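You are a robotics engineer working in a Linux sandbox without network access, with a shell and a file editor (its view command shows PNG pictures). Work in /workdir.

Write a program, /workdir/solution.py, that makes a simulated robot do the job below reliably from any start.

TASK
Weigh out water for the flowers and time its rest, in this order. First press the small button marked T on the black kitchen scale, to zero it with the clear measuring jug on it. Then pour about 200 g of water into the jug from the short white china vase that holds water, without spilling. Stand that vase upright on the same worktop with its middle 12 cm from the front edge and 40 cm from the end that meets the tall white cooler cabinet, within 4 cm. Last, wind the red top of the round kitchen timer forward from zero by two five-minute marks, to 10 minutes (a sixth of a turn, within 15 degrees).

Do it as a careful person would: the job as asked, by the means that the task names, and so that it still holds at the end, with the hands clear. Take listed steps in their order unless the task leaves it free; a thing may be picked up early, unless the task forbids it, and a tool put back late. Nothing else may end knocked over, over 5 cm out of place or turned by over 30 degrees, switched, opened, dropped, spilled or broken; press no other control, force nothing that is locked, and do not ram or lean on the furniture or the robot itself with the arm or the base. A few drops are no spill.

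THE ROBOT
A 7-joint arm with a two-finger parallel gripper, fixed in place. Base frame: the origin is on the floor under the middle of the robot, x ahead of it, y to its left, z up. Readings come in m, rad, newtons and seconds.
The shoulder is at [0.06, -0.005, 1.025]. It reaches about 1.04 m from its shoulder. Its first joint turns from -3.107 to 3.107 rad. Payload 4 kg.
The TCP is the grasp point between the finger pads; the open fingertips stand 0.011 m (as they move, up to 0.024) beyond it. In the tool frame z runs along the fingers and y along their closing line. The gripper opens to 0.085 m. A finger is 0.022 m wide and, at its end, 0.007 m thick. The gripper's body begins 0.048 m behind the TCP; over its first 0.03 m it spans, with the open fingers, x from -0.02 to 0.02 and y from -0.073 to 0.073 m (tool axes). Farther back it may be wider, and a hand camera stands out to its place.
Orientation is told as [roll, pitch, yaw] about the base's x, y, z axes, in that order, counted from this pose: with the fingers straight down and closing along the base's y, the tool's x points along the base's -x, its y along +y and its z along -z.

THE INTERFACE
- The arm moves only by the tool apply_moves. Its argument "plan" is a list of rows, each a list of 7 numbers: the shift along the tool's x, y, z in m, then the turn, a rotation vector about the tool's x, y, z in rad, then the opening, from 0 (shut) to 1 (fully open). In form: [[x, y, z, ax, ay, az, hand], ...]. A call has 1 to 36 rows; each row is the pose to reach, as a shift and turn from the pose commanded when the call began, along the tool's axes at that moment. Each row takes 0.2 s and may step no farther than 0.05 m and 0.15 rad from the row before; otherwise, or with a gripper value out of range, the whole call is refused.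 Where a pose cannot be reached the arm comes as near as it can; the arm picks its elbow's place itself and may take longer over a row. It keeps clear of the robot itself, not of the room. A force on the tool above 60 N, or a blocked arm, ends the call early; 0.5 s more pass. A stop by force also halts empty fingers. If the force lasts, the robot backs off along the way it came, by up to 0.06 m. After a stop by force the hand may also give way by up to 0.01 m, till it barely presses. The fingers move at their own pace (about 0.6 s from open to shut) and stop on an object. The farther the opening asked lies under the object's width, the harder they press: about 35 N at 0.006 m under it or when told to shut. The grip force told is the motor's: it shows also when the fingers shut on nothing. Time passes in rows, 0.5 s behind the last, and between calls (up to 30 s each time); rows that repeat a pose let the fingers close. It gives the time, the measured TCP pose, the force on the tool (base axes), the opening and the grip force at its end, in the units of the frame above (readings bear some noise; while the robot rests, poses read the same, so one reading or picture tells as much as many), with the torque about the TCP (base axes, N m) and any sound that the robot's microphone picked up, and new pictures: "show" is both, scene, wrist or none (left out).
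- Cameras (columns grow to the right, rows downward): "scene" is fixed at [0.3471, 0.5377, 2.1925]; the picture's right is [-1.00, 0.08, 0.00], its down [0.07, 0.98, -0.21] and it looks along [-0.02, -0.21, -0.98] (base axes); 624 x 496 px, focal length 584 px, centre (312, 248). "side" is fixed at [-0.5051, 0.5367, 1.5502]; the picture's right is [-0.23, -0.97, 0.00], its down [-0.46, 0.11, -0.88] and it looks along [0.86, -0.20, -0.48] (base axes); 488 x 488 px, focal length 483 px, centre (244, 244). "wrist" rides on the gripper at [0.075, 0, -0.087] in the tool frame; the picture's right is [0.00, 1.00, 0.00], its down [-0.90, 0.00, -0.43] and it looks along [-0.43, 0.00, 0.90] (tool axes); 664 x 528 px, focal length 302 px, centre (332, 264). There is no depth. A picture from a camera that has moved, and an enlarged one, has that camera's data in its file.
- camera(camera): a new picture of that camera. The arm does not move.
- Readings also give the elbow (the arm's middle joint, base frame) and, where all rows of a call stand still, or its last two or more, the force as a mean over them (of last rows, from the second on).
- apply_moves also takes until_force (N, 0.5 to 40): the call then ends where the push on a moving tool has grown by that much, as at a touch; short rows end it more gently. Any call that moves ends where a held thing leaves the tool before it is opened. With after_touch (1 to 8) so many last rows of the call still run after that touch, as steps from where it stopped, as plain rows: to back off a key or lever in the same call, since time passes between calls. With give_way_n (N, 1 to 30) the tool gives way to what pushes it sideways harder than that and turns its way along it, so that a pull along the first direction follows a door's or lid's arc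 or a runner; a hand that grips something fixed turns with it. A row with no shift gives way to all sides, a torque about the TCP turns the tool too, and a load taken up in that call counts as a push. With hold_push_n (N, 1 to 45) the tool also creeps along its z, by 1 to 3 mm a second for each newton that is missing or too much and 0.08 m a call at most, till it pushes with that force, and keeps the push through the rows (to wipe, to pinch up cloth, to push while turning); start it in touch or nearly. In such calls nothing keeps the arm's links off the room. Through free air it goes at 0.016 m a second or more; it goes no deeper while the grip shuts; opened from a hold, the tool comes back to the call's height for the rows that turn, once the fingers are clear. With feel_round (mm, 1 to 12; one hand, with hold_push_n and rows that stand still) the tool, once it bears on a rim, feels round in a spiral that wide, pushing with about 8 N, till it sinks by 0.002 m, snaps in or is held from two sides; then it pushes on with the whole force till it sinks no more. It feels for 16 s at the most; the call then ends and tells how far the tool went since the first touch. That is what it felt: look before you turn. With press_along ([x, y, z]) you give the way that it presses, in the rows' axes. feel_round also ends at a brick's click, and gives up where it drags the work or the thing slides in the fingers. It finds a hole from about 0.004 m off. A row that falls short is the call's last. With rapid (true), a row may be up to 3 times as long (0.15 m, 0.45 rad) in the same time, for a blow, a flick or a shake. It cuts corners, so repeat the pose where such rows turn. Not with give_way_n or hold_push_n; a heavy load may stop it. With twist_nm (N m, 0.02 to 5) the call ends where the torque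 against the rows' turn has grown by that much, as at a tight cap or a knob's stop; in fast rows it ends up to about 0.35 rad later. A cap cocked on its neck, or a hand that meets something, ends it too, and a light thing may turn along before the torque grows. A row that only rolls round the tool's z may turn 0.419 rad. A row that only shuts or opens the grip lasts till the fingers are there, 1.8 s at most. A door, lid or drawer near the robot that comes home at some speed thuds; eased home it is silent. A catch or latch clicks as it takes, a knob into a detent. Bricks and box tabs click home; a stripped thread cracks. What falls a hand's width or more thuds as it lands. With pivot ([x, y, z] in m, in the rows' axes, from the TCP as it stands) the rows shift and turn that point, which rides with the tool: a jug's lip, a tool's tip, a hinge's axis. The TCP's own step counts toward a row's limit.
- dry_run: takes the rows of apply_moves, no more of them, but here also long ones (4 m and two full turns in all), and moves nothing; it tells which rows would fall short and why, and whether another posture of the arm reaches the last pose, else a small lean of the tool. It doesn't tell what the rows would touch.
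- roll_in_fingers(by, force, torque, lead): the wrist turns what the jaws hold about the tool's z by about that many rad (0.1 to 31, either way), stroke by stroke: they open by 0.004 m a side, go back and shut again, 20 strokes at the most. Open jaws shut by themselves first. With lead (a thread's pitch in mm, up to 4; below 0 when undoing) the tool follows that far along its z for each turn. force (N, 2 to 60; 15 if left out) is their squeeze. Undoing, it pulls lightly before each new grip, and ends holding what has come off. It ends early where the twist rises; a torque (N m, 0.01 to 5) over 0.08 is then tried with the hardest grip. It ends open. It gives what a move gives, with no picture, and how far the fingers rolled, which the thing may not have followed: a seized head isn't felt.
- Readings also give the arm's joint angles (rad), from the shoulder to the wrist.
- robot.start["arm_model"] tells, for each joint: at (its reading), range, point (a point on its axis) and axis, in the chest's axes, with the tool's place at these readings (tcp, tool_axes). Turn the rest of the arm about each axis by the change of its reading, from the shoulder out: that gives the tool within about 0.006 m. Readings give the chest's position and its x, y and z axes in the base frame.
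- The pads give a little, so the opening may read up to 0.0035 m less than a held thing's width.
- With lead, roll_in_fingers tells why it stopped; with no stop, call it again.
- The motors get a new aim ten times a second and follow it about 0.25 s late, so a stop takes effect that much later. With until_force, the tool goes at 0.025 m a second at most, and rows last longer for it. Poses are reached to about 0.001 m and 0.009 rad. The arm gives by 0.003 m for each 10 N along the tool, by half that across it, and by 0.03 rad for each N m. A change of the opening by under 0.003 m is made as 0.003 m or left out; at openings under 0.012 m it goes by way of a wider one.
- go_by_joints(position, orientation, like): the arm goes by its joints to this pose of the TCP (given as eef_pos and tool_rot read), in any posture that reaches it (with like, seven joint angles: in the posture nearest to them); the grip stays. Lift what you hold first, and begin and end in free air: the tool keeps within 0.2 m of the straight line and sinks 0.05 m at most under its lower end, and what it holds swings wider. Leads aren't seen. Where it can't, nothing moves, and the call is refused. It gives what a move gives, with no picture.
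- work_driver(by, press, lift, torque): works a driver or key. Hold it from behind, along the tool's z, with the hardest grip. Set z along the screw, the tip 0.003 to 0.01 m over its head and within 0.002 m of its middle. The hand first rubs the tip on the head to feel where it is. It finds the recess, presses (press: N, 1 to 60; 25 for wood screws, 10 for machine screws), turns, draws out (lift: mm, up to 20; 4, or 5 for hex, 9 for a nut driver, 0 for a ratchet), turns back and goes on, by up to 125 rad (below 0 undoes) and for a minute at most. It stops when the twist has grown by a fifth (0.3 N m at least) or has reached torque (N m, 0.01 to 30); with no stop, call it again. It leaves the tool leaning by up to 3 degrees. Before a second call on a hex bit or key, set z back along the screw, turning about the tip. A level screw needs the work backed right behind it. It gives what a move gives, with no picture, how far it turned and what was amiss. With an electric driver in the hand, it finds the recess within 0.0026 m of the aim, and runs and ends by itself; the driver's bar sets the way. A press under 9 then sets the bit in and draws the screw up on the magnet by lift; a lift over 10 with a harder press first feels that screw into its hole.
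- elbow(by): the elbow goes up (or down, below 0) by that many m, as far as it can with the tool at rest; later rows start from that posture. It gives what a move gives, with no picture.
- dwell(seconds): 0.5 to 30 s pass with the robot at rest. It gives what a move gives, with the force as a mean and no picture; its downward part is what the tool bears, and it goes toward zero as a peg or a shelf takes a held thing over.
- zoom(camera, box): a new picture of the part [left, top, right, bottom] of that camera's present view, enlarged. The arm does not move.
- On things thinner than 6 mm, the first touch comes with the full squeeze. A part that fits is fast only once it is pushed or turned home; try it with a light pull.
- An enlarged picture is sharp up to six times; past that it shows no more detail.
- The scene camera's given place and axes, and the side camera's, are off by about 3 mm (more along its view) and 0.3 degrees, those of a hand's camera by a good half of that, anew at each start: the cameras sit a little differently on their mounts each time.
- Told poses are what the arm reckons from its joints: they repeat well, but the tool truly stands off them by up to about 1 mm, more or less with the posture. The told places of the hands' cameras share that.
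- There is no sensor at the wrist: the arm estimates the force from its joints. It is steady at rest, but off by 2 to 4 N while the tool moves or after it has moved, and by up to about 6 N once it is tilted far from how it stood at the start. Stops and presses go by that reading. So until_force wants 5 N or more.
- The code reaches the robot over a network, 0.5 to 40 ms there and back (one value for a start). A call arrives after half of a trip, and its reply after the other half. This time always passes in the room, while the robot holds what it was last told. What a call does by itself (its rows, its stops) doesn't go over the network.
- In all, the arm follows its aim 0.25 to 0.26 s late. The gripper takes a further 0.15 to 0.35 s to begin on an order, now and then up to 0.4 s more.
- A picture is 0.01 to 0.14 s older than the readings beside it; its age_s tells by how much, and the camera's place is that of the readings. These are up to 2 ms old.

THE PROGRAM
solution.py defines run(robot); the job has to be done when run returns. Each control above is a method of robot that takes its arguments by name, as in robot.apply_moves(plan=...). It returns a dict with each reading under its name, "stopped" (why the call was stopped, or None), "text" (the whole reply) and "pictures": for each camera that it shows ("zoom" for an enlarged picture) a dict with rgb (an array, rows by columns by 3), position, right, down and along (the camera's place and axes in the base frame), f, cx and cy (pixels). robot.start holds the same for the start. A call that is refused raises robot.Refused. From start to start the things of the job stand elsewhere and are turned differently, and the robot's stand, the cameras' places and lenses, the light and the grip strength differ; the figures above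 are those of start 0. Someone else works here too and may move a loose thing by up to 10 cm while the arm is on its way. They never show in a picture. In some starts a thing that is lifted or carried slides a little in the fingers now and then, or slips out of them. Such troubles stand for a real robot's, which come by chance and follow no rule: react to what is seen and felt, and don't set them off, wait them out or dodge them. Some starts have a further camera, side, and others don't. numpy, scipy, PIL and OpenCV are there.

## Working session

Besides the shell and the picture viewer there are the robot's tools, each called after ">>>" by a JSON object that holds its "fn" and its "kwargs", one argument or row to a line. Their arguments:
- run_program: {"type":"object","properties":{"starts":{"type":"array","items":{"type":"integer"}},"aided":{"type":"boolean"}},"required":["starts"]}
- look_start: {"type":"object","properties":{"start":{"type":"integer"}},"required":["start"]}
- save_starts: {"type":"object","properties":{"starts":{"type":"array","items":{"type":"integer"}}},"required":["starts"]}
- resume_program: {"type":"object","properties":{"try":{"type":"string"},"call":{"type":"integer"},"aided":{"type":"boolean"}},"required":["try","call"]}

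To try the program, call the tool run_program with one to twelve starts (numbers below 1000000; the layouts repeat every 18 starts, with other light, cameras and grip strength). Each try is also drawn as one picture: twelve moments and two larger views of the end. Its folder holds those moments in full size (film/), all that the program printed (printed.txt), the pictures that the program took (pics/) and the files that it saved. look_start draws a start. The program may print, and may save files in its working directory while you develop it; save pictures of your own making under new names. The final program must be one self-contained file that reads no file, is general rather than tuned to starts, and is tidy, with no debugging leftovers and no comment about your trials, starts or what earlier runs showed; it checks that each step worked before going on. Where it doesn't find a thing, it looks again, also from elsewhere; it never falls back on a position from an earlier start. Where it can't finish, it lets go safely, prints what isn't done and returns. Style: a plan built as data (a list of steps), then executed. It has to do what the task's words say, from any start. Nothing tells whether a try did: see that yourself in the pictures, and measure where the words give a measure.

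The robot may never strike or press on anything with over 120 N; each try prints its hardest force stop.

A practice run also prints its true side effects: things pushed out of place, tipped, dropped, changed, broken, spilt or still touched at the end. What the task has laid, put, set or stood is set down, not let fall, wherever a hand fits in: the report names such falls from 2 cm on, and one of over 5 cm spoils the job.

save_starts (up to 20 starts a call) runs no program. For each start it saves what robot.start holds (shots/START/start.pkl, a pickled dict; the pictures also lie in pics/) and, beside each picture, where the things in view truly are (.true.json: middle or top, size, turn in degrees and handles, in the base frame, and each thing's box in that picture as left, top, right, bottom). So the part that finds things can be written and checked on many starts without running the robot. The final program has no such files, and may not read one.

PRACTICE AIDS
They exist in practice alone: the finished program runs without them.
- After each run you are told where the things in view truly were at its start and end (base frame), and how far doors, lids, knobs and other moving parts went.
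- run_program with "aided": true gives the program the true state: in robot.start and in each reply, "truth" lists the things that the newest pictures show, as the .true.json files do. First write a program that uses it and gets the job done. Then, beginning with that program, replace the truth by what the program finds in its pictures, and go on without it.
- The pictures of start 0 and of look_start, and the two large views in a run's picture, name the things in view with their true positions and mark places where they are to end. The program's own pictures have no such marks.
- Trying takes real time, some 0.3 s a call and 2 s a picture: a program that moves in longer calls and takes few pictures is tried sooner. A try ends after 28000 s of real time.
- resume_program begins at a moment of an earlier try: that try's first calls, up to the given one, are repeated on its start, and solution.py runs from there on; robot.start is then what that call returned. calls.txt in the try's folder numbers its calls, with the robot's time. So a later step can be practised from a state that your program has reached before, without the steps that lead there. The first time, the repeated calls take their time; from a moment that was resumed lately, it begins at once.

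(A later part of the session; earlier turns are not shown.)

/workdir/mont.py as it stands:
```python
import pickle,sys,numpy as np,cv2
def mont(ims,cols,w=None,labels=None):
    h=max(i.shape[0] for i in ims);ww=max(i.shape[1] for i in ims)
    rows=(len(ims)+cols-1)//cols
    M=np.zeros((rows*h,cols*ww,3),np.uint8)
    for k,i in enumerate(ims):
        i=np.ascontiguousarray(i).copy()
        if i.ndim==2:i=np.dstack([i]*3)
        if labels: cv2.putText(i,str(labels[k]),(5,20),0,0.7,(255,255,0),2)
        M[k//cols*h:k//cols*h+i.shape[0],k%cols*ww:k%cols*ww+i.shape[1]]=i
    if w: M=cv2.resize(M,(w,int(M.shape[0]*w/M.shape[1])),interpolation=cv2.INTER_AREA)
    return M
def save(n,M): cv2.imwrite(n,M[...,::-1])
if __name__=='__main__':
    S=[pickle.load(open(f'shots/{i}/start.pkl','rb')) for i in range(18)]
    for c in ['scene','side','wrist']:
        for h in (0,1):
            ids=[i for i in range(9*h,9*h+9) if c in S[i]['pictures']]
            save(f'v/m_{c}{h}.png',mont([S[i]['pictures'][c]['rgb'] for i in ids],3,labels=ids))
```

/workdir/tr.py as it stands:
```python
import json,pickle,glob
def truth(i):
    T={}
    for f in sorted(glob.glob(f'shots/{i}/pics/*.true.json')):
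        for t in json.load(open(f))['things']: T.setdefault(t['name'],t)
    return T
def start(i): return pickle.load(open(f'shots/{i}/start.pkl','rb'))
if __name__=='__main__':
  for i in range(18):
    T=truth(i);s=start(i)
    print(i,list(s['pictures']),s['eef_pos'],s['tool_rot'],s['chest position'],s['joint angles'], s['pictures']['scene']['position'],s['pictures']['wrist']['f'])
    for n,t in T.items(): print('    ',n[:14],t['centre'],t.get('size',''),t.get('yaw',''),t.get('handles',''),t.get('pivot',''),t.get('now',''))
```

```bash
cd /workdir; cat > tr2.py <<'E'
from tr import *
import numpy as np
np.set_printoptions(precision=3,suppress=True,linewidth=200)
for i in range(18):
    T=truth(i);s=start(i)
    print(i,list(s['pictures']),s['eef_pos'],s['chest position'],s['joint angles'],'f',[p['f'] for p in s['pictures'].values()])
    for n,t in T.items(): print('    ',n[:20],{k:v for k,v in t.items() if k not in('name','box','moves','axis','shut_open','tilt')})
E
python3 tr2.py | head -60
```

```text
0 ['scene', 'wrist', 'side'] [0.4826, -0.1244, 1.1294] [-0.0001, 0.0, 1.0249] [-0.024, 0.309, 0.396, 1.236, -0.117, 1.618, -2.744] f [584.1, 302.1, 482.9]
     kitchen scale tare b {'centre': [0.544, 0.098, 0.929], 'handles': [[0.544, 0.098, 0.931]], 'now': -0.0}
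     china posy vase {'centre': [0.285, 0.438, 0.99], 'size': [0.096, 0.094, 0.16], 'yaw': -177.0, 'foot_top_z': [0.91, 1.07]}
     measuring jug {'centre': [0.568, 0.221, 1.0], 'size': [0.173, 0.12, 0.145], 'yaw': 135.0, 'foot_top_z': [0.928, 1.073], 'handles': [[0.511, 0.278, 1.008]]}
     dial {'centre': [0.211, 0.661, 0.958], 'pivot': [0.211, 0.661, 0.949], 'now': 0.0}
     kitchen scale {'centre': [0.566, 0.198, 0.919], 'size': [0.17, 0.22, 0.018], 'yaw': -45.0, 'foot_top_z': [0.91, 0.928]}
     flower cooler door {'centre': [0.824, -0.261, 0.956], 'handles': [[0.596, -0.132, 1.08]], 'pivot': [1.03, -0.467, 0.955], 'now': 0.0}
1 ['scene', 'wrist', 'side'] [0.4917, 0.0759, 1.1287] [0.0001, -0.0001, 1.025] [-0.183, 0.347, -0.548, 1.22, 0.178, 1.621, 2.812] f [601.5, 302.1, 537.7]
     kitchen scale tare b {'centre': [0.508, 0.063, 0.929], 'handles': [[0.508, 0.063, 0.931]], 'now': -0.0}
     china posy vase {'centre': [0.299, 0.459, 0.99], 'size': [0.096, 0.094, 0.16], 'yaw': 110.0, 'foot_top_z': [0.91, 1.07]}
     measuring jug {'centre': [0.533, 0.186, 1.0], 'size': [0.173, 0.12, 0.145], 'yaw': 135.0, 'foot_top_z': [0.928, 1.073], 'handles': [[0.476, 0.243, 1.008]]}
     right sink unit work {'top': [0.474, 0.428, 0.91], 'size': [0.747, 0.596], 'yaw': -45.0}
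     dial {'centre': [0.115, 0.46, 0.958], 'pivot': [0.115, 0.46, 0.949], 'now': 0.0}
     kitchen scale {'centre': [0.53, 0.163, 0.919], 'size': [0.17, 0.22, 0.018], 'yaw': -45.0, 'foot_top_z': [0.91, 0.928]}
     kettle lid {'centre': [0.771, 0.364, 1.125], 'handles': [[0.786, 0.369, 1.148]], 'pivot': [0.715, 0.349, 1.125], 'now': -0.0}
     kettle {'centre': [0.744, 0.357, 1.024], 'size': [0.219, 0.156, 0.196], 'yaw': -165.0, 'foot_top_z': [0.926, 1.122], 'handles': [[0.653, 0.333, 1.039]]}
     top sink unit drawer {'centre': [0.469, 0.344, 0.787], 'handles': [[0.296, 0.171, 0.805]], 'now': 0.0}
2 ['scene', 'wrist', 'side'] [0.4896, 0.0872, 1.1297] [-0.0001, 0.0001, 1.0247] [-0.354, 0.426, -0.92, 1.211, 0.337, 1.655, 2.653] f [655.3, 302.1, 670.4]
     kitchen scale tare b {'centre': [0.579, 0.134, 0.929], 'handles': [[0.579, 0.134, 0.931]], 'now': -0.0}
     china posy vase {'centre': [0.393, 0.559, 0.99], 'size': [0.096, 0.094, 0.16], 'yaw': 151.0, 'foot_top_z': [0.91, 1.07]}
     measuring jug {'centre': [0.603, 0.256, 1.0], 'size': [0.173, 0.12, 0.145], 'yaw': 135.0, 'foot_top_z': [0.928, 1.073], 'handles': [[0.547, 0.313, 1.008]]}
     right sink unit work {'top': [0.545, 0.499, 0.91], 'size': [0.747, 0.596], 'yaw': -45.0}
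     dial {'centre': [0.218, 0.578, 0.958], 'pivot': [0.218, 0.578, 0.949], 'now': 0.0}
     kitchen scale {'centre': [0.601, 0.233, 0.919], 'size': [0.17, 0.22, 0.018], 'yaw': -45.0, 'foot_top_z': [0.91, 0.928]}
3 ['scene', 'wrist', 'side'] [0.4863, 0.1004, 1.1297] [-0.0001, -0.0002, 1.0247] [-0.356, 0.447, -0.997, 1.211, 0.374, 1.667, 2.588] f [651.5, 302.1, 555.0]
     kitchen scale tare b {'centre': [0.544, 0.098, 0.929], 'handles': [[0.544, 0.098, 0.931]], 'now': -0.0}
     china posy vase {'centre': [0.288, 0.472, 0.99], 'size': [0.096, 0.094, 0.16], 'yaw': -32.0, 'foot_top_z': [0.91, 1.07]}
     measuring jug {'centre': [0.568, 0.221, 1.0], 'size': [0.173, 0.12, 0.145], 'yaw': 135.0, 'foot_top_z': [0.928, 1.073], 'handles': [[0.511, 0.278, 1.008]]}
     right sink unit work {'top': [0.509, 0.464, 0.91], 'size': [0.747, 0.596], 'yaw': -45.0}
     dial {'centre': [0.317, 0.793, 0.958], 'pivot': [0.317, 0.793, 0.949], 'now': 0.0}
     kitchen scale {'centre': [0.566, 0.198, 0.919], 'size': [0.17, 0.22, 0.018], 'yaw': -45.0, 'foot_top_z': [0.91, 0.928]}
     kettle lid {'centre': [0.806, 0.399, 1.125], 'handles': [[0.822, 0.404, 1.148]], 'pivot': [0.75, 0.385, 1.125], 'now': -0.0}
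     kettle {'centre': [0.779, 0.392, 1.024], 'size': [0.219, 0.156, 0.196], 'yaw': -165.0, 'foot_top_z': [0.926, 1.122], 'handles': [[0.689, 0.368, 1.039]]}
     top sink unit drawer {'centre': [0.504, 0.379, 0.787], 'handles': [[0.331, 0.206, 0.805]], 'now': 0.0}
4 ['scene', 'wrist', 'side'] [0.491, 0.0784, 1.1296] [0.0002, -0.0001, 1.0248] [-0.066, 0.323, -0.367, 1.223, 0.115, 1.614, 2.862] f [681.4, 302.1, 534.4]
     kitchen scale tare b {'centre': [0.544, 0.098, 0.929], 'handles': [[0.544, 0.098, 0.931]], 'now': -0.0}
     china posy vase {'centre': [0.287, 0.426, 0.99], 'size': [0.096, 0.094, 0.16], 'yaw': 145.0, 'foot_top_z': [0.91, 1.07]}
     measuring jug {'centre': [0.568, 0.221, 1.0], 'size': [0.173, 0.12, 0.145], 'yaw': 135.0, 'foot_top_z': [0.928, 1.073], 'handles': [[0.511, 0.278, 1.008]]}
     right sink unit work {'top': [0.509, 0.464, 0.91], 'size': [0.747, 0.596], 'yaw': -45.0}
     dial {'centre': [0.243, 0.59, 0.958], 'pivot': [0.243, 0.59, 0.949], 'now': 0.0}
     kitchen scale {'centre': [0.566, 0.198, 0.919], 'size': [0.17, 0.22, 0.018], 'yaw': -45.0, 'foot_top_z': [0.91, 0.928]}
     kettle lid {'centre': [0.806, 0.399, 1.125], 'handles': [[0.822, 0.404, 1.148]], 'pivot': [0.75, 0.385, 1.125], 'now': -0.0}
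5 ['scene', 'wrist', 'side'] [0.4648, -0.1756, 1.1294] [0.0001, 0.0, 1.0248] [-0.124, 0.314, 0.431, 1.236, -0.129, 1.62, -2.611] f [650.4, 302.1, 532.0]
     kitchen scale tare b {'centre': [0.579, 0.063, 0.929], 'handles': [[0.579, 0.063, 0.931]], 'now': -0.0}
     china posy vase {'centre': [0.32, 0.383, 0.99], 'size': [0.096, 0.094, 0.16], 'yaw': -44.0, 'foot_top_z': [0.91, 1.07]}
     measuring jug {'centre': [0.603, 0.186, 1.0], 'size': [0.173, 0.12, 0.145], 'yaw': 135.0, 'foot_top_z': [0.928, 1.073], 'handles': [[0.547, 0.243, 1.008]]}
     right sink unit work {'top': [0.545, 0.428, 0.91], 'size': [0.747, 0.596], 'yaw': -45.0}
     dial {'centre': [0.187, 0.507, 0.958], 'pivot': [0.187, 0.507, 0.949], 'now': 0.0}
     kitchen scale {'centre': [0.601, 0.163, 0.919], 'size': [0.17, 0.22, 0.018], 'yaw': -45.0, 'foot_top_z': [0.91, 0.928]}
     flower cooler door {'centre': [0.86, -0.297, 0.956], 'handles': [[0.631, -0.168, 1.08]], 'pivot': [1.065, -0.502, 0.955], 'now': 0.0}
6 ['scene', 'wrist', 'side'] [0.3714, 0.0336, 1.1294] [-0.0001, 0.0, 1.0249] [-1.866, -0.513, -1.218, 1.571, -0.487, 1.74, -2.536] f [606.8, 302.1, 583.0]
     kitchen scale tare b {'centre': [0.579, 0.063, 0.929], 'handles': [[0.579, 0.063, 0.931]], 'now': -0.0}
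     china posy vase {'centre': [0.356, 0.431, 0.99], 'size': [0.096, 0.094, 0.16], 'yaw': -124.0, 'foot_top_z': [0.91, 1.07]}
     measuring jug {'centre': [0.603, 0.186, 1.0], 'size': [0.173, 0.12, 0.145], 'yaw': 135.0, 'foot_top_z': [0.928, 1.073], 'handles': [[0.547, 0.243, 1.008]]}
     right sink unit work {'top': [0.545, 0.428, 0.91], 'size': [0.747, 0.596], 'yaw': -45.0}
     dial {'centre': [0.274, 0.616, 0.958], 'pivot': [0.274, 0.616, 0.949], 'now': 0.0}
     kitchen scale {'centre': [0.601, 0.163, 0.919], 'size': [0.17, 0.22, 0.018], 'yaw': -45.0, 'foot_top_z': [0.91, 0.928]}
7 ['scene', 'wrist', 'side'] [0.3733, 0.0043, 1.1298] [-0.0, 0.0001, 1.0248] [-1.929, -0.463, -1.26, 1.569, -0.445, 1.709, -2.506] f [549.8, 302.1, 552.5]
     kitchen scale tare b {'centre': [0.454, -0.265, 0.929], 'handles': [[0.454, -0.265, 0.931]], 'now': -0.0}
     china posy vase {'centre': [0.539, 0.163, 0.99], 'size': [0.096, 0.094, 0.16], 'yaw': 66.0, 'foot_top_z': [0.91, 1.07]}Traceback (most recent call last):
  File "/workdir/tr2.py", line 7, in <module>
    for n,t in T.items(): print('    ',n[:20],{k:v for k,v in t.items() if k not in('name','box','moves','axis','shut_open','tilt')})
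                          ~~~~~^^^^^^^^^^^^^^^^^^^^^^^^^^^^^^^^^^^^^^^^^^^^^^^^^^^^^^^^^^^^^^^^^^^^^^^^^^^^^^^^^^^^^^^^^^^^^^^^^^^^^^
BrokenPipeError: [Errno 32] Broken pipe
```

```bash
cd /workdir; cat >> tr.py <<'E'
import numpy as np
def frame(T):
    """worktop frame: origin front corner at the cooler; u along the front away from cooler, v toward wall"""
    sc=T['kitchen scale'];a=np.radians(sc['yaw'])
    ex=np.array([np.cos(a),np.sin(a)]);ey=np.array([-np.sin(a),np.cos(a)])
    return np.array(sc['centre'][:2]),-ex,ey
E
sed -i "s/t\['centre'\]/t.get('centre')/" tr.py
cat > tr2.py <<'E'
from tr import *
import numpy as np
np.set_printoptions(precision=3,suppress=True,linewidth=250)
allt={}
for i in range(18):
    T=truth(i);s=start(i)
    o,u,v=frame(T)
    f=lambda p:np.array([(np.array(p[:2])-o)@u,(np.array(p[:2])-o)@v])
    print(i,len(s['pictures']),'yaw',T['kitchen scale']['yaw'],'sh',f([.06,0]),'tcp',f(s['eef_pos']),'vase',f(T['china posy vase']['centre']),'dial',f(T['dial']['centre']),'jug',f(T['measuring jug']['centre']),T['kitchen scale']['centre'][2],s['chest position'][2],np.array(s['joint angles']), 'scene',f(s['pictures']['scene']['position']))
    for n,t in T.items():
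        c=t.get('centre',t.get('top'))
        allt.setdefault(n,[]).append((f(c),c[2],t.get('size'),t.get('yaw',0)-T['kitchen scale']['yaw'],[ (f(h),h[2]) for h in t.get('handles',[])]))
for n,l in allt.items(): print(n,len(l),l[0],np.std([x[0] for x in l],0))
E
python3 tr2.py; python3 -c "
from tr import *
print(start(0)['arm_model']);print(start(7)['arm_model'])"
```

```text
0 3 yaw -45.0 sh [ 0.218 -0.498] tcp [-0.169 -0.287] vase [ 0.368 -0.029] dial [0.578 0.076] jug [0.015 0.018] 0.919 1.0249 [-0.024  0.309  0.396  1.236 -0.117  1.618 -2.744] scene [0.395 0.085]
1 3 yaw -45.0 sh [ 0.217 -0.448] tcp [-0.035 -0.089] vase [0.373 0.046] dial [ 0.503 -0.083] jug [0.014 0.018] 0.919 1.025 [-0.183  0.347 -0.548  1.22   0.178  1.621  2.812] scene [ 0.44  -0.101]
2 3 yaw -45.0 sh [ 0.218 -0.547] tcp [-0.024 -0.182] vase [0.378 0.083] dial [ 0.515 -0.027] jug [0.015 0.018] 0.919 1.0247 [-0.354  0.426 -0.92   1.211  0.337  1.655  2.653] scene [0.467 0.018]
3 3 yaw -45.0 sh [ 0.218 -0.498] tcp [-0.013 -0.125] vase [ 0.39  -0.003] dial [0.597 0.245] jug [0.015 0.018] 0.919 1.0247 [-0.356  0.447 -0.997  1.211  0.374  1.667  2.588] scene [-0.124 -0.098]
4 3 yaw -45.0 sh [ 0.218 -0.498] tcp [-0.032 -0.138] vase [ 0.359 -0.036] dial [0.506 0.049] jug [0.015 0.018] 0.919 1.0248 [-0.066  0.323 -0.367  1.223  0.115  1.614  2.862] scene [0.419 0.073]
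5 3 yaw -45.0 sh [ 0.267 -0.498] tcp [-0.143 -0.336] vase [ 0.354 -0.043] dial [ 0.536 -0.049] jug [0.015 0.018] 0.919 1.0248 [-0.124  0.314  0.431  1.236 -0.129  1.62  -2.611] scene [ 0.482 -0.045]
6 3 yaw -45.0 sh [ 0.267 -0.498] tcp [ 0.071 -0.254] vase [0.363 0.016] dial [0.552 0.089] jug [0.015 0.018] 0.919 1.0249 [-1.866 -0.513 -1.218  1.571 -0.487  1.74  -2.536] scene [-0.    -0.047]
7 3 yaw -90.0 sh [ 0.21 -0.48] tcp [ 0.214 -0.167] vase [ 0.373 -0.001] dial [0.567 0.048] jug [0.015 0.018] 0.919 1.0248 [-1.929 -0.463 -1.26   1.569 -0.445  1.709 -2.506] scene [ 0.627 -0.062]
8 3 yaw -45.0 sh [ 0.168 -0.548] tcp [-0.078 -0.185] vase [0.366 0.016] dial [0.242 0.109] jug [0.015 0.018] 0.919 1.0247 [-0.339  0.41  -0.864  1.213  0.309  1.648  2.684] scene [-0.015  0.091]
9 3 yaw -45.0 sh [ 0.267 -0.498] tcp [ 0.047 -0.275] vase [0.378 0.117] dial [0.222 0.083] jug [0.015 0.018] 0.919 1.0247 [ 1.772 -0.401  1.269  1.621  0.384  1.641  2.642] scene [ 0.274 -0.229]
{'at': [-0.02426, 0.30927, 0.39584, 1.23657, -0.11781, 1.61757, -2.74401], 'range': [[-3.05433, 3.05433], [-2.19911, 2.19911], [-3.05433, 3.05433], [0.03491, 2.53073], [-3.05433, 3.05433], [-2.04204, 2.04204], [-3.05433, 3.05433]], 'point': [[0.06, 0.0, -0.1284], [0.0599, -0.0054, 0.0], [0.1237, -0.0133, 0.2004], [0.1903, -0.009, 0.4], [0.3847, -0.0838, 0.4091], [0.4823, -0.1246, 0.4141], [0.4824, -0.1245, 0.2467]], 'axis': [[0.0, 0.0, 1.0], [0.0242, 0.9997, 0.0], [-0.3043, 0.0074, -0.9525], [0.3896, 0.9135, -0.1174], [-0.921, 0.3867, -0.0472], [0.3871, 0.922, -0.0001], [-0.0003, 0.0002, 1.0]], 'slides': [False, False, False, False, False, False, False], 'tcp': [0.4825, -0.1245, 0.1046], 'tool_axes': [[-1.0, 0.0, -0.0003], [0.0, 1.0, -0.0002], [0.0003, -0.0002, -1.0]]}
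{'at': [-1.92824, -0.46321, -1.26065, 1.56905, -0.44436, 1.70798, -2.50664], 'range': [[-3.05433, 3.05433], [-2.19911, 2.19911], [-3.05433, 3.05433], [0.03491, 2.53073], [-3.05433, 3.05433], [-2.04204, 2.04204], [-3.05433, 3.05433]], 'point': [[0.06, 0.0, -0.1284], [0.055, 0.0019, 0.0], [0.0819, 0.0922, 0.1882], [0.1185, 0.1847, 0.3737], [0.2883, 0.0664, 0.3998], [0.3728, 0.0043, 0.4144], [0.3731, 0.0043, 0.2469]], 'axis': [[0.0, 0.0, 1.0], [0.9368, -0.3499, 0.0], [-0.1564, -0.4186, -0.8946], [0.5841, 0.6912, -0.4255], [-0.7968, 0.5883, -0.138], [0.594, 0.8045, 0.0003], [-0.0013, 0.0005, 1.0]], 'slides': [False, False, False, False, False, False, False], 'tcp': [0.3733, 0.0042, 0.1049], 'tool_axes': [[-1.0, 0.0009, -0.0013], [0.0009, 1.0, -0.0005], [0.0013, -0.0005, -1.0]]}Traceback (most recent call last):
  File "/workdir/tr2.py", line 7, in <module>
    o,u,v=frame(T)
          ~~~~~^^^
  File "/workdir/tr.py", line 16, in frame
    sc=T['kitchen scale'];a=np.radians(sc['yaw'])
       ~^^^^^^^^^^^^^^^^^
KeyError: 'kitchen scale'
```

```bash
cd /workdir; cat >> tr.py <<'E'
def frame(T):
    if 'kitchen scale' in T:
        sc=T['kitchen scale'];a=np.radians(sc['yaw']);c=np.array(sc['centre'][:2])
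    else:
        sc=T['measuring jug'];a=np.radians(sc['yaw']-180);c=None
    ex=np.array([np.cos(a),np.sin(a)]);ey=np.array([-np.sin(a),np.cos(a)])
    if c is None: c=np.array(sc['centre'][:2])+.015*ex-.018*ey
    return c,-ex,ey
E
cat > tr2.py <<'E'
from tr import *
import numpy as np
np.set_printoptions(precision=3,suppress=True,linewidth=250)
allt={}
for i in range(18):
    T=truth(i);s=start(i)
    o,u,v=frame(T)
    f=lambda p:np.array([(np.array(p[:2])-o)@u,(np.array(p[:2])-o)@v])
    yaw=T['measuring jug']['yaw']-180
    if i>9:print(i,len(s['pictures']),'yaw',yaw,'sh',f([.06,0]),'tcp',f(s['eef_pos']),'vase',f(T['china posy vase']['centre']),'dial',f(T['dial']['centre']),'jug',f(T['measuring jug']['centre']),s['chest position'][2],np.array(s['joint angles']), 'scene',f(s['pictures']['scene']['position']))
    for n,t in T.items():
        c=t.get('centre',t.get('top'))
        allt.setdefault(n,[]).append((f(c),c[2],t.get('size'),t.get('yaw',0)-yaw,[ (f(h),h[2]) for h in t.get('handles',[])]))
for n,l in allt.items(): print(n,len(l),l[0],np.std([x[0] for x in l],0))
o,u,v=frame(truth(0));p=np.array([.361,.346])-o;print(p@u,p@v)
E
python3 tr2.py
```

```text
10 3 yaw -45.0 sh [ 0.168 -0.548] tcp [-0.228 -0.355] vase [ 0.353 -0.037] dial [0.19  0.149] jug [0.015 0.018] 1.0248 [-0.037  0.312  0.445  1.237 -0.133  1.62  -2.684] scene [ 0.157 -0.319]
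11 3 yaw -45.0 sh [ 0.218 -0.498] tcp [-0.03  -0.137] vase [ 0.368 -0.008] dial [ 0.507 -0.021] jug [0.015 0.018] 1.0248 [-0.065  0.323 -0.372  1.225  0.117  1.614  2.857] scene [0.483 0.095]
12 3 yaw -135.0 sh [ 0.253 -0.447] tcp [ 0.621 -0.212] vase [0.378 0.073] dial [0.511 0.051] jug [0.015 0.018] 1.0247 [-0.272  0.391 -0.784  1.216  0.272  1.639  2.69 ] scene [-0.181  0.021]
13 3 yaw -45.0 sh [ 0.168 -0.497] tcp [-0.084 -0.139] vase [0.416 0.011] dial [0.165 0.148] jug [0.014 0.018] 1.0248 [-0.185  0.347 -0.55   1.22   0.178  1.621  2.813] scene [ 0.589 -0.133]
14 3 yaw -360.0 sh [ 0.6  -0.44] tcp [ 0.172 -0.54 ] vase [ 0.359 -0.042] dial [0.338 0.34 ] jug [0.015 0.018] 1.0247 [ 0.007  0.307  0.358  1.237 -0.106  1.616 -2.812] scene [ 0.31  -0.354]
15 3 yaw -45.0 sh [ 0.218 -0.498] tcp [-0.166 -0.282] vase [0.391 0.016] dial [0.576 0.269] jug [0.015 0.018] 1.0249 [ 0.037  0.314  0.468  1.237 -0.14   1.62  -2.737] scene [ 0.09  -0.251]
16 3 yaw -90.0 sh [ 0.26 -0.43] tcp [ 0.212 -0.12 ] vase [ 0.363 -0.029] dial [0.398 0.166] jug [0.015 0.018] 1.0248 [-0.154 -0.002  0.005  1.595  0.     1.55  -2.983] scene [ 0.599 -0.029]
17 3 yaw -45.0 sh [ 0.218 -0.498] tcp [-0.171 -0.292] vase [0.387 0.005] dial [ 0.533 -0.044] jug [0.015 0.018] 1.0248 [-0.019  0.311  0.421  1.237 -0.126  1.618 -2.724] scene [ 0.355 -0.088]
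kitchen scale tare button 18 (array([-0.055, -0.086]), 0.929, None, 45.0, [(array([-0.055, -0.086]), 0.931)]) [0. 0.]
china posy vase 18 (array([ 0.368, -0.029]), 0.99, [0.096, 0.094, 0.16], -132.0, []) [0.015 0.045]
measuring jug 18 (array([0.015, 0.018]), 1.0, [0.173, 0.12, 0.145], 180.0, [(array([0.095, 0.018]), 1.008)]) [0. 0.]
dial 18 (array([0.578, 0.076]), 0.958, None, 45.0, []) [0.143 0.113]
kitchen scale 15 (array([0., 0.]), 0.919, [0.17, 0.22, 0.018], 0.0, []) [0. 0.]
flower cooler door 5 (array([-0.507, -0.142]), 0.956, None, 45.0, [(array([-0.255, -0.212]), 1.08)]) [0.001 0.   ]
right sink unit worktop 17 (array([0.227, 0.148]), 0.91, [0.747, 0.596], 0.0, []) [0.001 0.   ]
kettle lid 4 (array([-0.028,  0.313]), 1.125, None, 45.0, [(array([-0.035,  0.327]), 1.148)]) [0. 0.]
kettle 2 (array([-0.014,  0.288]), 1.024, [0.219, 0.156, 0.196], -120.0, [(array([0.033, 0.207]), 1.039)]) [0. 0.]
top sink unit drawer 4 (array([0.171, 0.085]), 0.787, None, 45.0, [(array([ 0.171, -0.16 ]), 0.805)]) [0. 0.]
lid 2 (array([0.24, 0.26]), 0.998, [0.112, 0.112, 0.044], 0.0, [(array([0.24, 0.26]), 1.015)]) [0. 0.]
kitchen timer 4 (array([0.222, 0.083]), 0.927, [0.062, 0.062, 0.034], -46.0, []) [0.138 0.047]
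teaspoon 1 (array([0.53, 0.16]), 0.917, [0.14, 0.029, 0.014], 180.0, [(array([0.511, 0.16 ]), 0.917)]) [0. 0.]
flower food tin 1 (array([0.24, 0.26]), 0.95, [0.106, 0.106, 0.08], 0.0, []) [0. 0.]
0.24960869375885122 -0.040305086527633184
```

View /workdir/v/m_side1.png

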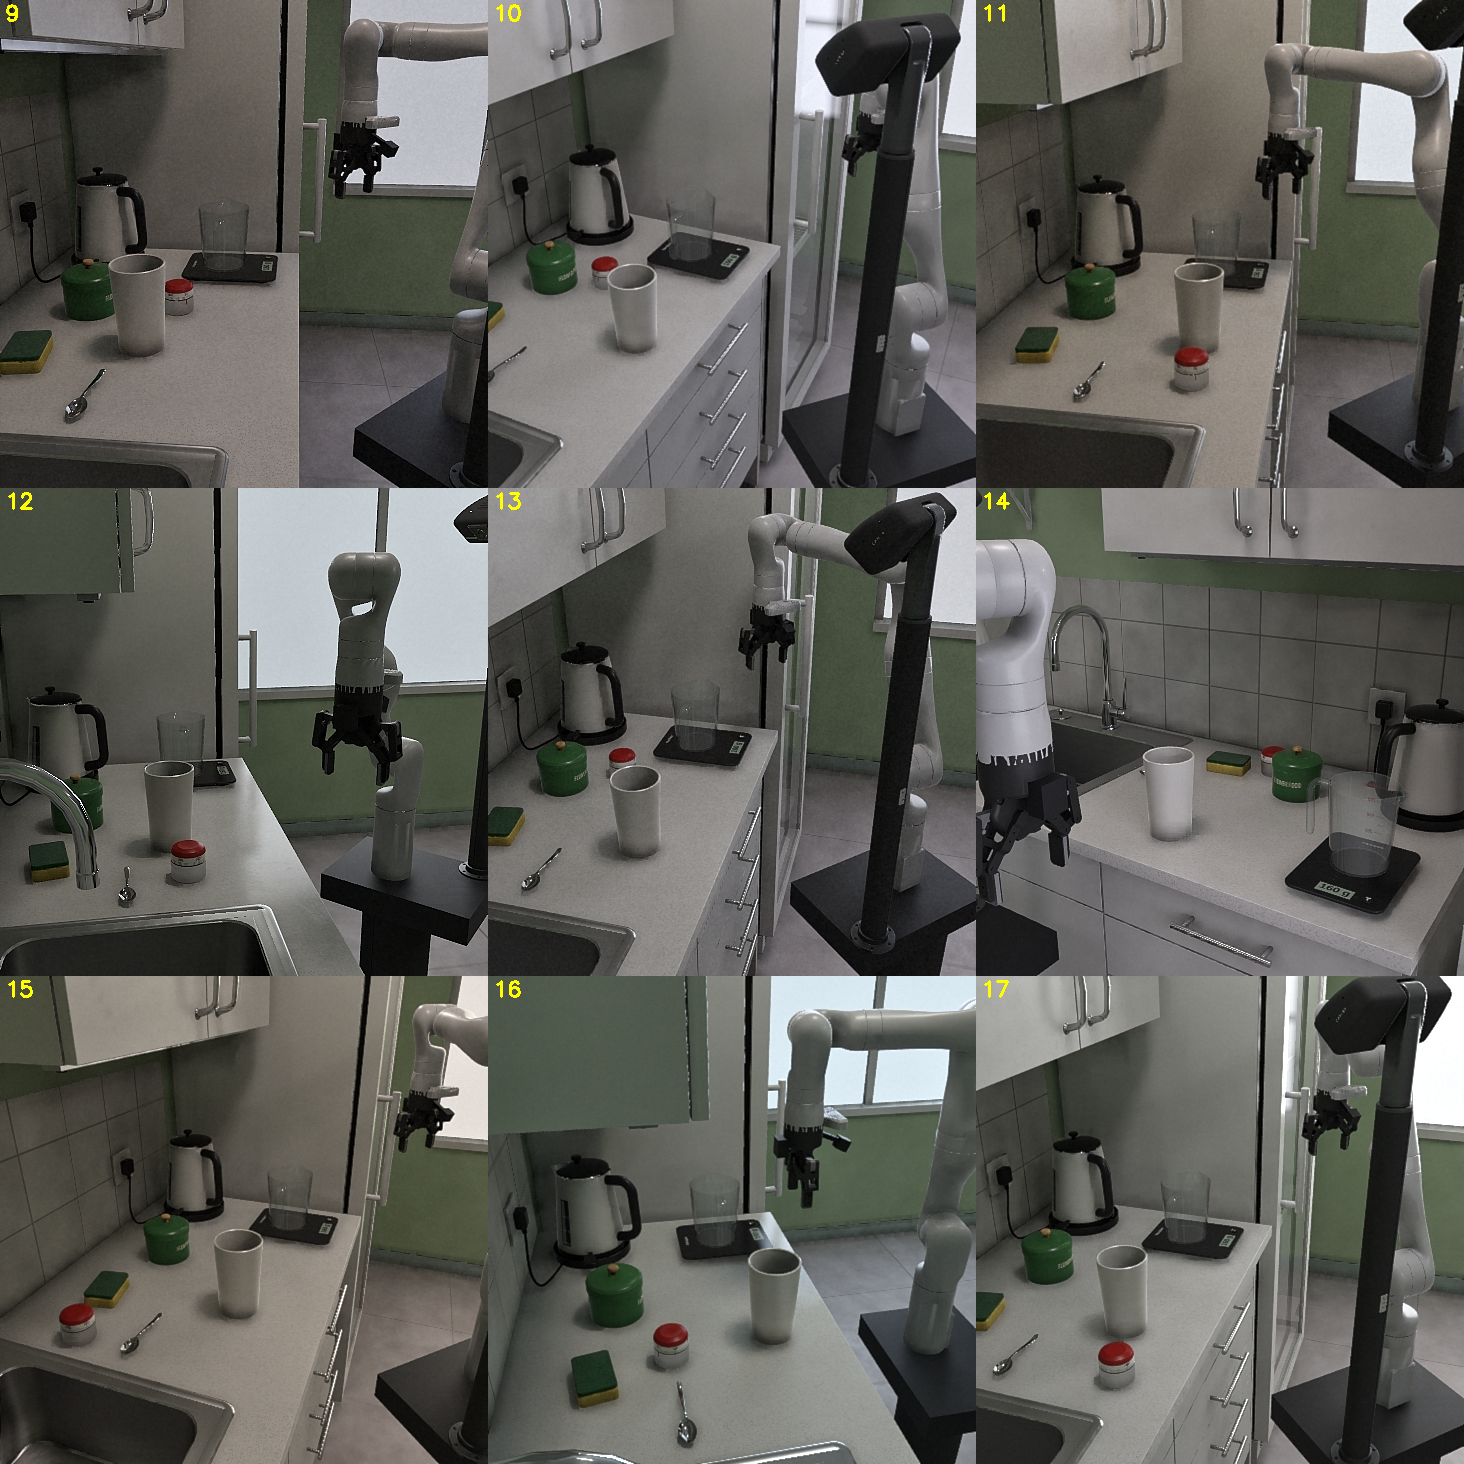

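```bash
cd /workdir; cat > solution.py <<'E'
import numpy as np, pickle
def run(robot):
    s=robot.start
    print(s.keys()); print(s['truth'])
    T={t['name']:t for t in s['truth']} if isinstance(s['truth'],list) else None
    out={}
    def proj(p,P):
        d=np.array(P)-p['position'];z=d@p['along'];return p['cx']+p['f']*(d@p['right'])/z,p['cy']+p['f']*(d@p['down'])/z,p['f']/z
    tcp=np.array(s['eef_pos'])
    for cam in ['scene','side']:
        p=s['pictures'][cam]
        for n,P,r in [('vase',T['china posy vase']['centre'],.11),('dial',np.array(T['dial']['centre'])-[0,0,.02],.06),('jug',np.array(T['measuring jug']['centre'])-[0,0,.02],.16),('hand',tcp+[0,0,.15],.22)]:
            x,y,k=proj(p,P);h=r*k
            box=[int(x-h),int(y-h),int(x+h),int(y+h)]
            try:
                z=robot.zoom(camera=cam,box=box)
                q=z['pictures']['zoom']; out[cam,n]=q
                print(cam,n,box,q['rgb'].shape,q['f'],q['cx'],q['cy'],q['along'],z['text'],list(z))
            except robot.Refused as e: print('refused',box,e)
    pickle.dump(out,open('z.pkl','wb'))
E
```

```text
(no output)
```

>>> {"fn": "run_program", "kwargs": {
  "starts": [14,6],
  "aided": true
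}}

```text
start 14: the program ran to its end; ended at 0 s after 8 calls; force stops 0; side effects: none; picture: runs/002_start14/film.png
truly, at the start (base frame, m): kitchen scale tare button middle [0.715, 0.354, 0.929], slid to -0.0 (shut 0.0, open 0.002); china posy vase middle [0.301, 0.398, 0.99], turned -141.0 degrees; measuring jug middle [0.645, 0.458, 1.0], turned -180.0 degrees; right sink unit worktop top [0.432, 0.588, 0.91], turned 0.0 degrees; dial middle [0.322, 0.78, 0.958], turned to 0.0 degrees (shut 0.0, open 355.0)
truly, at the end (base frame, m): kitchen scale tare button middle [0.715, 0.354, 0.929], slid to -0.0 (shut 0.0, open 0.002); china posy vase middle [0.301, 0.398, 0.99], turned -141.0 degrees; measuring jug middle [0.645, 0.458, 1.0], turned -180.0 degrees; right sink unit worktop top [0.432, 0.588, 0.91], turned 0.0 degrees; dial middle [0.322, 0.78, 0.958], turned to 0.0 degrees (shut 0.0, open 355.0)
truly, parts that move: kitchen scale tare button slides from 0 (shut) to 2 (open) mm: -0 at the start, -0 to -0 on the way, -0 at the end; dial turns from 0 (shut) to 355 (open) degrees: 0 at the start, 0 to 0 on the way, 0 at the end
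dict_keys(['stopped', 'text', 'time_s', 'eef_pos', 'tool_rot', 'ft_force', 'wrist_torque', 'grip_width', 'gripper_force', 'joint angles', 'elbow', 'chest position', 'chest axes', 'truth', 'pictures', 'arm_model'])
[{'name': 'kitchen scale tare button', 'centre': [0.715, 0.354, 0.929], 'handles': [[0.715, 0.354, 0.931]], 'moves': 'slides', 'axis': [0.0, 0.0, -1.0], 'now': -0.0, 'shut_open': [0.0, 0.002]}, {'name': 'china posy vase', 'centre': [0.301, 0.398, 0.99], 'size': [0.096, 0.094, 0.16], 'yaw': -141.0, 'tilt': 0, 'foot_top_z': [0.91, 1.07]}, {'name': 'measuring jug', 'centre': [0.645, 0.458, 1.0], 'size': [0.173, 0.12, 0.145], 'yaw': -180.0, 'tilt': 0, 'foot_top_z': [0.928, 1.073], 'handles': [[0.565, 0.458, 1.008]]}, {'name': 'right sink unit worktop', 'top': [0.432, 0.588, 0.91], 'size': [0.747, 0.596], 'yaw': 0.0}, {'name': 'dial', 'centre': [0.322, 0.78, 0.958], 'moves': 'turns', 'axis': [0.0, 0.0, -1.0], 'pivot': [0.322, 0.78, 0.949], 'now': 0.0, 'shut_open': [0.0, 355.0]}]
scene vase [189, 224, 306, 341] (496, 624, 3) 2888.6 585.4 101.7 [ 0.0652  0.2688 -0.961 ] 4.24 times; it has an f, cx and cy of its own ['stopped', 'text', '4.24 times; it has an f, cx and cy of its own', 'truth', 'pictures']
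scene dial [193, 85, 250, 142] (496, 624, 3) 5929.2 1099.5 1418.4 [ 0.0652  0.2688 -0.961 ] 8.70 times; it has an f, cx and cy of its own ['stopped', 'text', '8.70 times; it has an f, cx and cy of its own', 'truth', 'pictures']
scene jug [332, 132, 495, 296] (496, 624, 3) 2060.7 5.0 350.8 [ 0.0652  0.2688 -0.961 ] 3.02 times; it has an f, cx and cy of its own ['stopped', 'text', '3.02 times; it has an f, cx and cy of its own', 'truth', 'pictures']
refused [280, 393, 619, 732] 732 is not a number from 0 to 496
side vase [133, 248, 248, 364] (488, 488, 3) 2754.3 469.1 -16.8 [-0.5108  0.7994 -0.3163] 4.21 times; it has an f, cx and cy of its own ['stopped', 'text', '4.21 times; it has an f, cx and cy of its own', 'truth', 'pictures']
side dial [270, 248, 320, 298] (488, 488, 3) 6389.9 -253.8 -39.0 [-0.5108  0.7994 -0.3163] 9.76 times; it has an f, cx and cy of its own ['stopped', 'text', '9.76 times; it has an f, cx and cy of its own', 'truth', 'pictures']
side jug [279, 250, 466, 436] (488, 488, 3) 1708.5 -91.3 -14.4 [-0.5108  0.7994 -0.3163] 2.61 times; it has an f, cx and cy of its own ['stopped', 'text', '2.61 times; it has an f, cx and cy of its own', 'truth', 'pictures']
refused [-182, 35, 252, 470] -182 is not a number from 0 to 488

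start 6: the program ran to its end; ended at 0 s after 8 calls; force stops 0; side effects: none; picture: runs/002_start6/film.png
truly, at the start (base frame, m): kitchen scale tare button middle [0.579, 0.063, 0.929], slid to -0.0 (shut 0.0, open 0.002); china posy vase middle [0.356, 0.431, 0.99], turned -124.0 degrees; measuring jug middle [0.603, 0.186, 1.0], turned 135.0 degrees; right sink unit worktop top [0.545, 0.428, 0.91], turned -45.0 degrees; dial middle [0.274, 0.616, 0.958], turned to 0.0 degrees (shut 0.0, open 355.0); kitchen scale middle [0.601, 0.163, 0.919], turned -45.0 degrees
truly, at the end (base frame, m): kitchen scale tare button middle [0.579, 0.063, 0.929], slid to -0.0 (shut 0.0, open 0.002); china posy vase middle [0.356, 0.431, 0.99], turned -124.0 degrees; measuring jug middle [0.603, 0.186, 1.0], turned 135.0 degrees; right sink unit worktop top [0.545, 0.428, 0.91], turned -45.0 degrees; dial middle [0.274, 0.616, 0.958], turned to 0.0 degrees (shut 0.0, open 355.0); kitchen scale middle [0.601, 0.163, 0.919], turned -45.0 degrees
truly, parts that move: kitchen scale tare button slides from 0 (shut) to 2 (open) mm: -0 at the start, -0 to -0 on the way, -0 at the end; dial turns from 0 (shut) to 355 (open) degrees: 0 at the start, 0 to 0 on the way, 0 at the end
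.431, 0.99], 'size': [0.096, 0.094, 0.16], 'yaw': -124.0, 'tilt': 0, 'foot_top_z': [0.91, 1.07]}, {'name': 'measuring jug', 'centre': [0.603, 0.186, 1.0], 'size': [0.173, 0.12, 0.145], 'yaw': 135.0, 'tilt': 0, 'foot_top_z': [0.928, 1.073], 'handles': [[0.547, 0.243, 1.008]]}, {'name': 'right sink unit worktop', 'top': [0.545, 0.428, 0.91], 'size': [0.747, 0.596], 'yaw': -45.0}, {'name': 'dial', 'centre': [0.274, 0.616, 0.958], 'moves': 'turns', 'axis': [0.0, 0.0, -1.0], 'pivot': [0.274, 0.616, 0.949], 'now': 0.0, 'shut_open': [0.0, 355.0]}, {'name': 'kitchen scale', 'centre': [0.601, 0.163, 0.919], 'size': [0.17, 0.22, 0.018], 'yaw': -45.0, 'tilt': 0, 'foot_top_z': [0.91, 0.928]}]
scene vase [340, 160, 448, 268] (496, 624, 3) 2786.7 -64.6 404.1 [-0.1867  0.0981 -0.9775] 4.59 times; it has an f, cx and cy of its own ['stopped', 'text', '4.59 times; it has an f, cx and cy of its own', 'truth', 'pictures']
scene dial [419, 122, 474, 177] (496, 624, 3) 5472.0 -900.9 1136.3 [-0.1867  0.0981 -0.9775] 9.02 times; it has an f, cx and cy of its own ['stopped', 'text', '9.02 times; it has an f, cx and cy of its own', 'truth', 'pictures']
scene jug [263, 298, 428, 463] (496, 624, 3) 1824.0 211.3 -150.3 [-0.1867  0.0981 -0.9775] 3.01 times; it has an f, cx and cy of its own ['stopped', 'text', '3.01 times; it has an f, cx and cy of its own', 'truth', 'pictures']
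scene hand [47, 144, 340, 437] (496, 624, 3) 1027.2 512.6 176.1 [-0.1867  0.0981 -0.9775] 1.69 times; it has an f, cx and cy of its own ['stopped', 'text', '1.69 times; it has an f, cx and cy of its own', 'truth', 'pictures']
side vase [158, 242, 293, 377] (488, 488, 3) 2107.6 310.9 7.2 [ 0.7224 -0.6485 -0.2401] 3.62 times; it has an f, cx and cy of its own ['stopped', 'text', '3.62 times; it has an f, cx and cy of its own', 'truth', 'pictures']
side dial [115, 349, 204, 439] (488, 488, 3) 3161.4 702.2 -569.3 [ 0.7224 -0.6485 -0.2401] 5.42 times; it has an f, cx and cy of its own ['stopped', 'text', '5.42 times; it has an f, cx and cy of its own', 'truth', 'pictures']
side jug [166, 186, 310, 331] (488, 488, 3) 1962.3 264.2 195.2 [ 0.7224 -0.6485 -0.2401] 3.37 times; it has an f, cx and cy of its own ['stopped', 'text', '3.37 times; it has an f, cx and cy of its own', 'truth', 'pictures']
side hand [262, 10, 485, 233] (488, 488, 3) 1275.9 -39.4 512.1 [ 0.7224 -0.6485 -0.2401] 2.19 times; it has an f, cx and cy of its own ['stopped', 'text', '2.19 times; it has an f, cx and cy of its own', 'truth', 'pictures']
```

```bash
cd /workdir; ls -R runs/002_start6 | head -50; cat runs/002_start6/calls.txt; find . -name z.pkl; cat > zz.py <<'E'
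import glob,cv2
from mont import *
ims=[cv2.imread(f)[...,::-1] for r in ['002_start6','002_start14'] for f in sorted(glob.glob(f'runs/{r}/pics/*zoom*.png'))]
print(len(ims))
save('v/a.png',mont(ims[:8],3));save('v/b.png',mont(ims[8:],3))
E
python3 zz.py
```

```text
runs/002_start6:
calls.txt
film
film.png
pics
printed.txt
solution.py
z.pkl

runs/002_start6/film:
00_0s.png
01_0s.png
02_0s.png
03_0s.png
04_0s.png
05_0s.png
06_0s.png
07_0s.png
08_0s.png
09_0s.png
10_0s.png
11_0s.png

runs/002_start6/pics:
000_scene.json
000_scene.png
000_side.json
000_side.png
000_wrist.json
000_wrist.png
001_zoom.json
001_zoom.png
002_zoom.json
002_zoom.png
003_zoom.json
003_zoom.png
004_zoom.json
004_zoom.png
005_zoom.json
005_zoom.png
006_zoom.json
006_zoom.png
007_zoom.json
007_zoom.png
008_zoom.json
008_zoom.png
1 0.1 s zoom
2 0.1 s zoom
3 0.2 s zoom
4 0.2 s zoom
5 0.2 s zoom
6 0.3 s zoom
7 0.3 s zoom
8 0.3 s zoom
./runs/002_start14/z.pkl
./runs/002_start6/z.pkl
14
```

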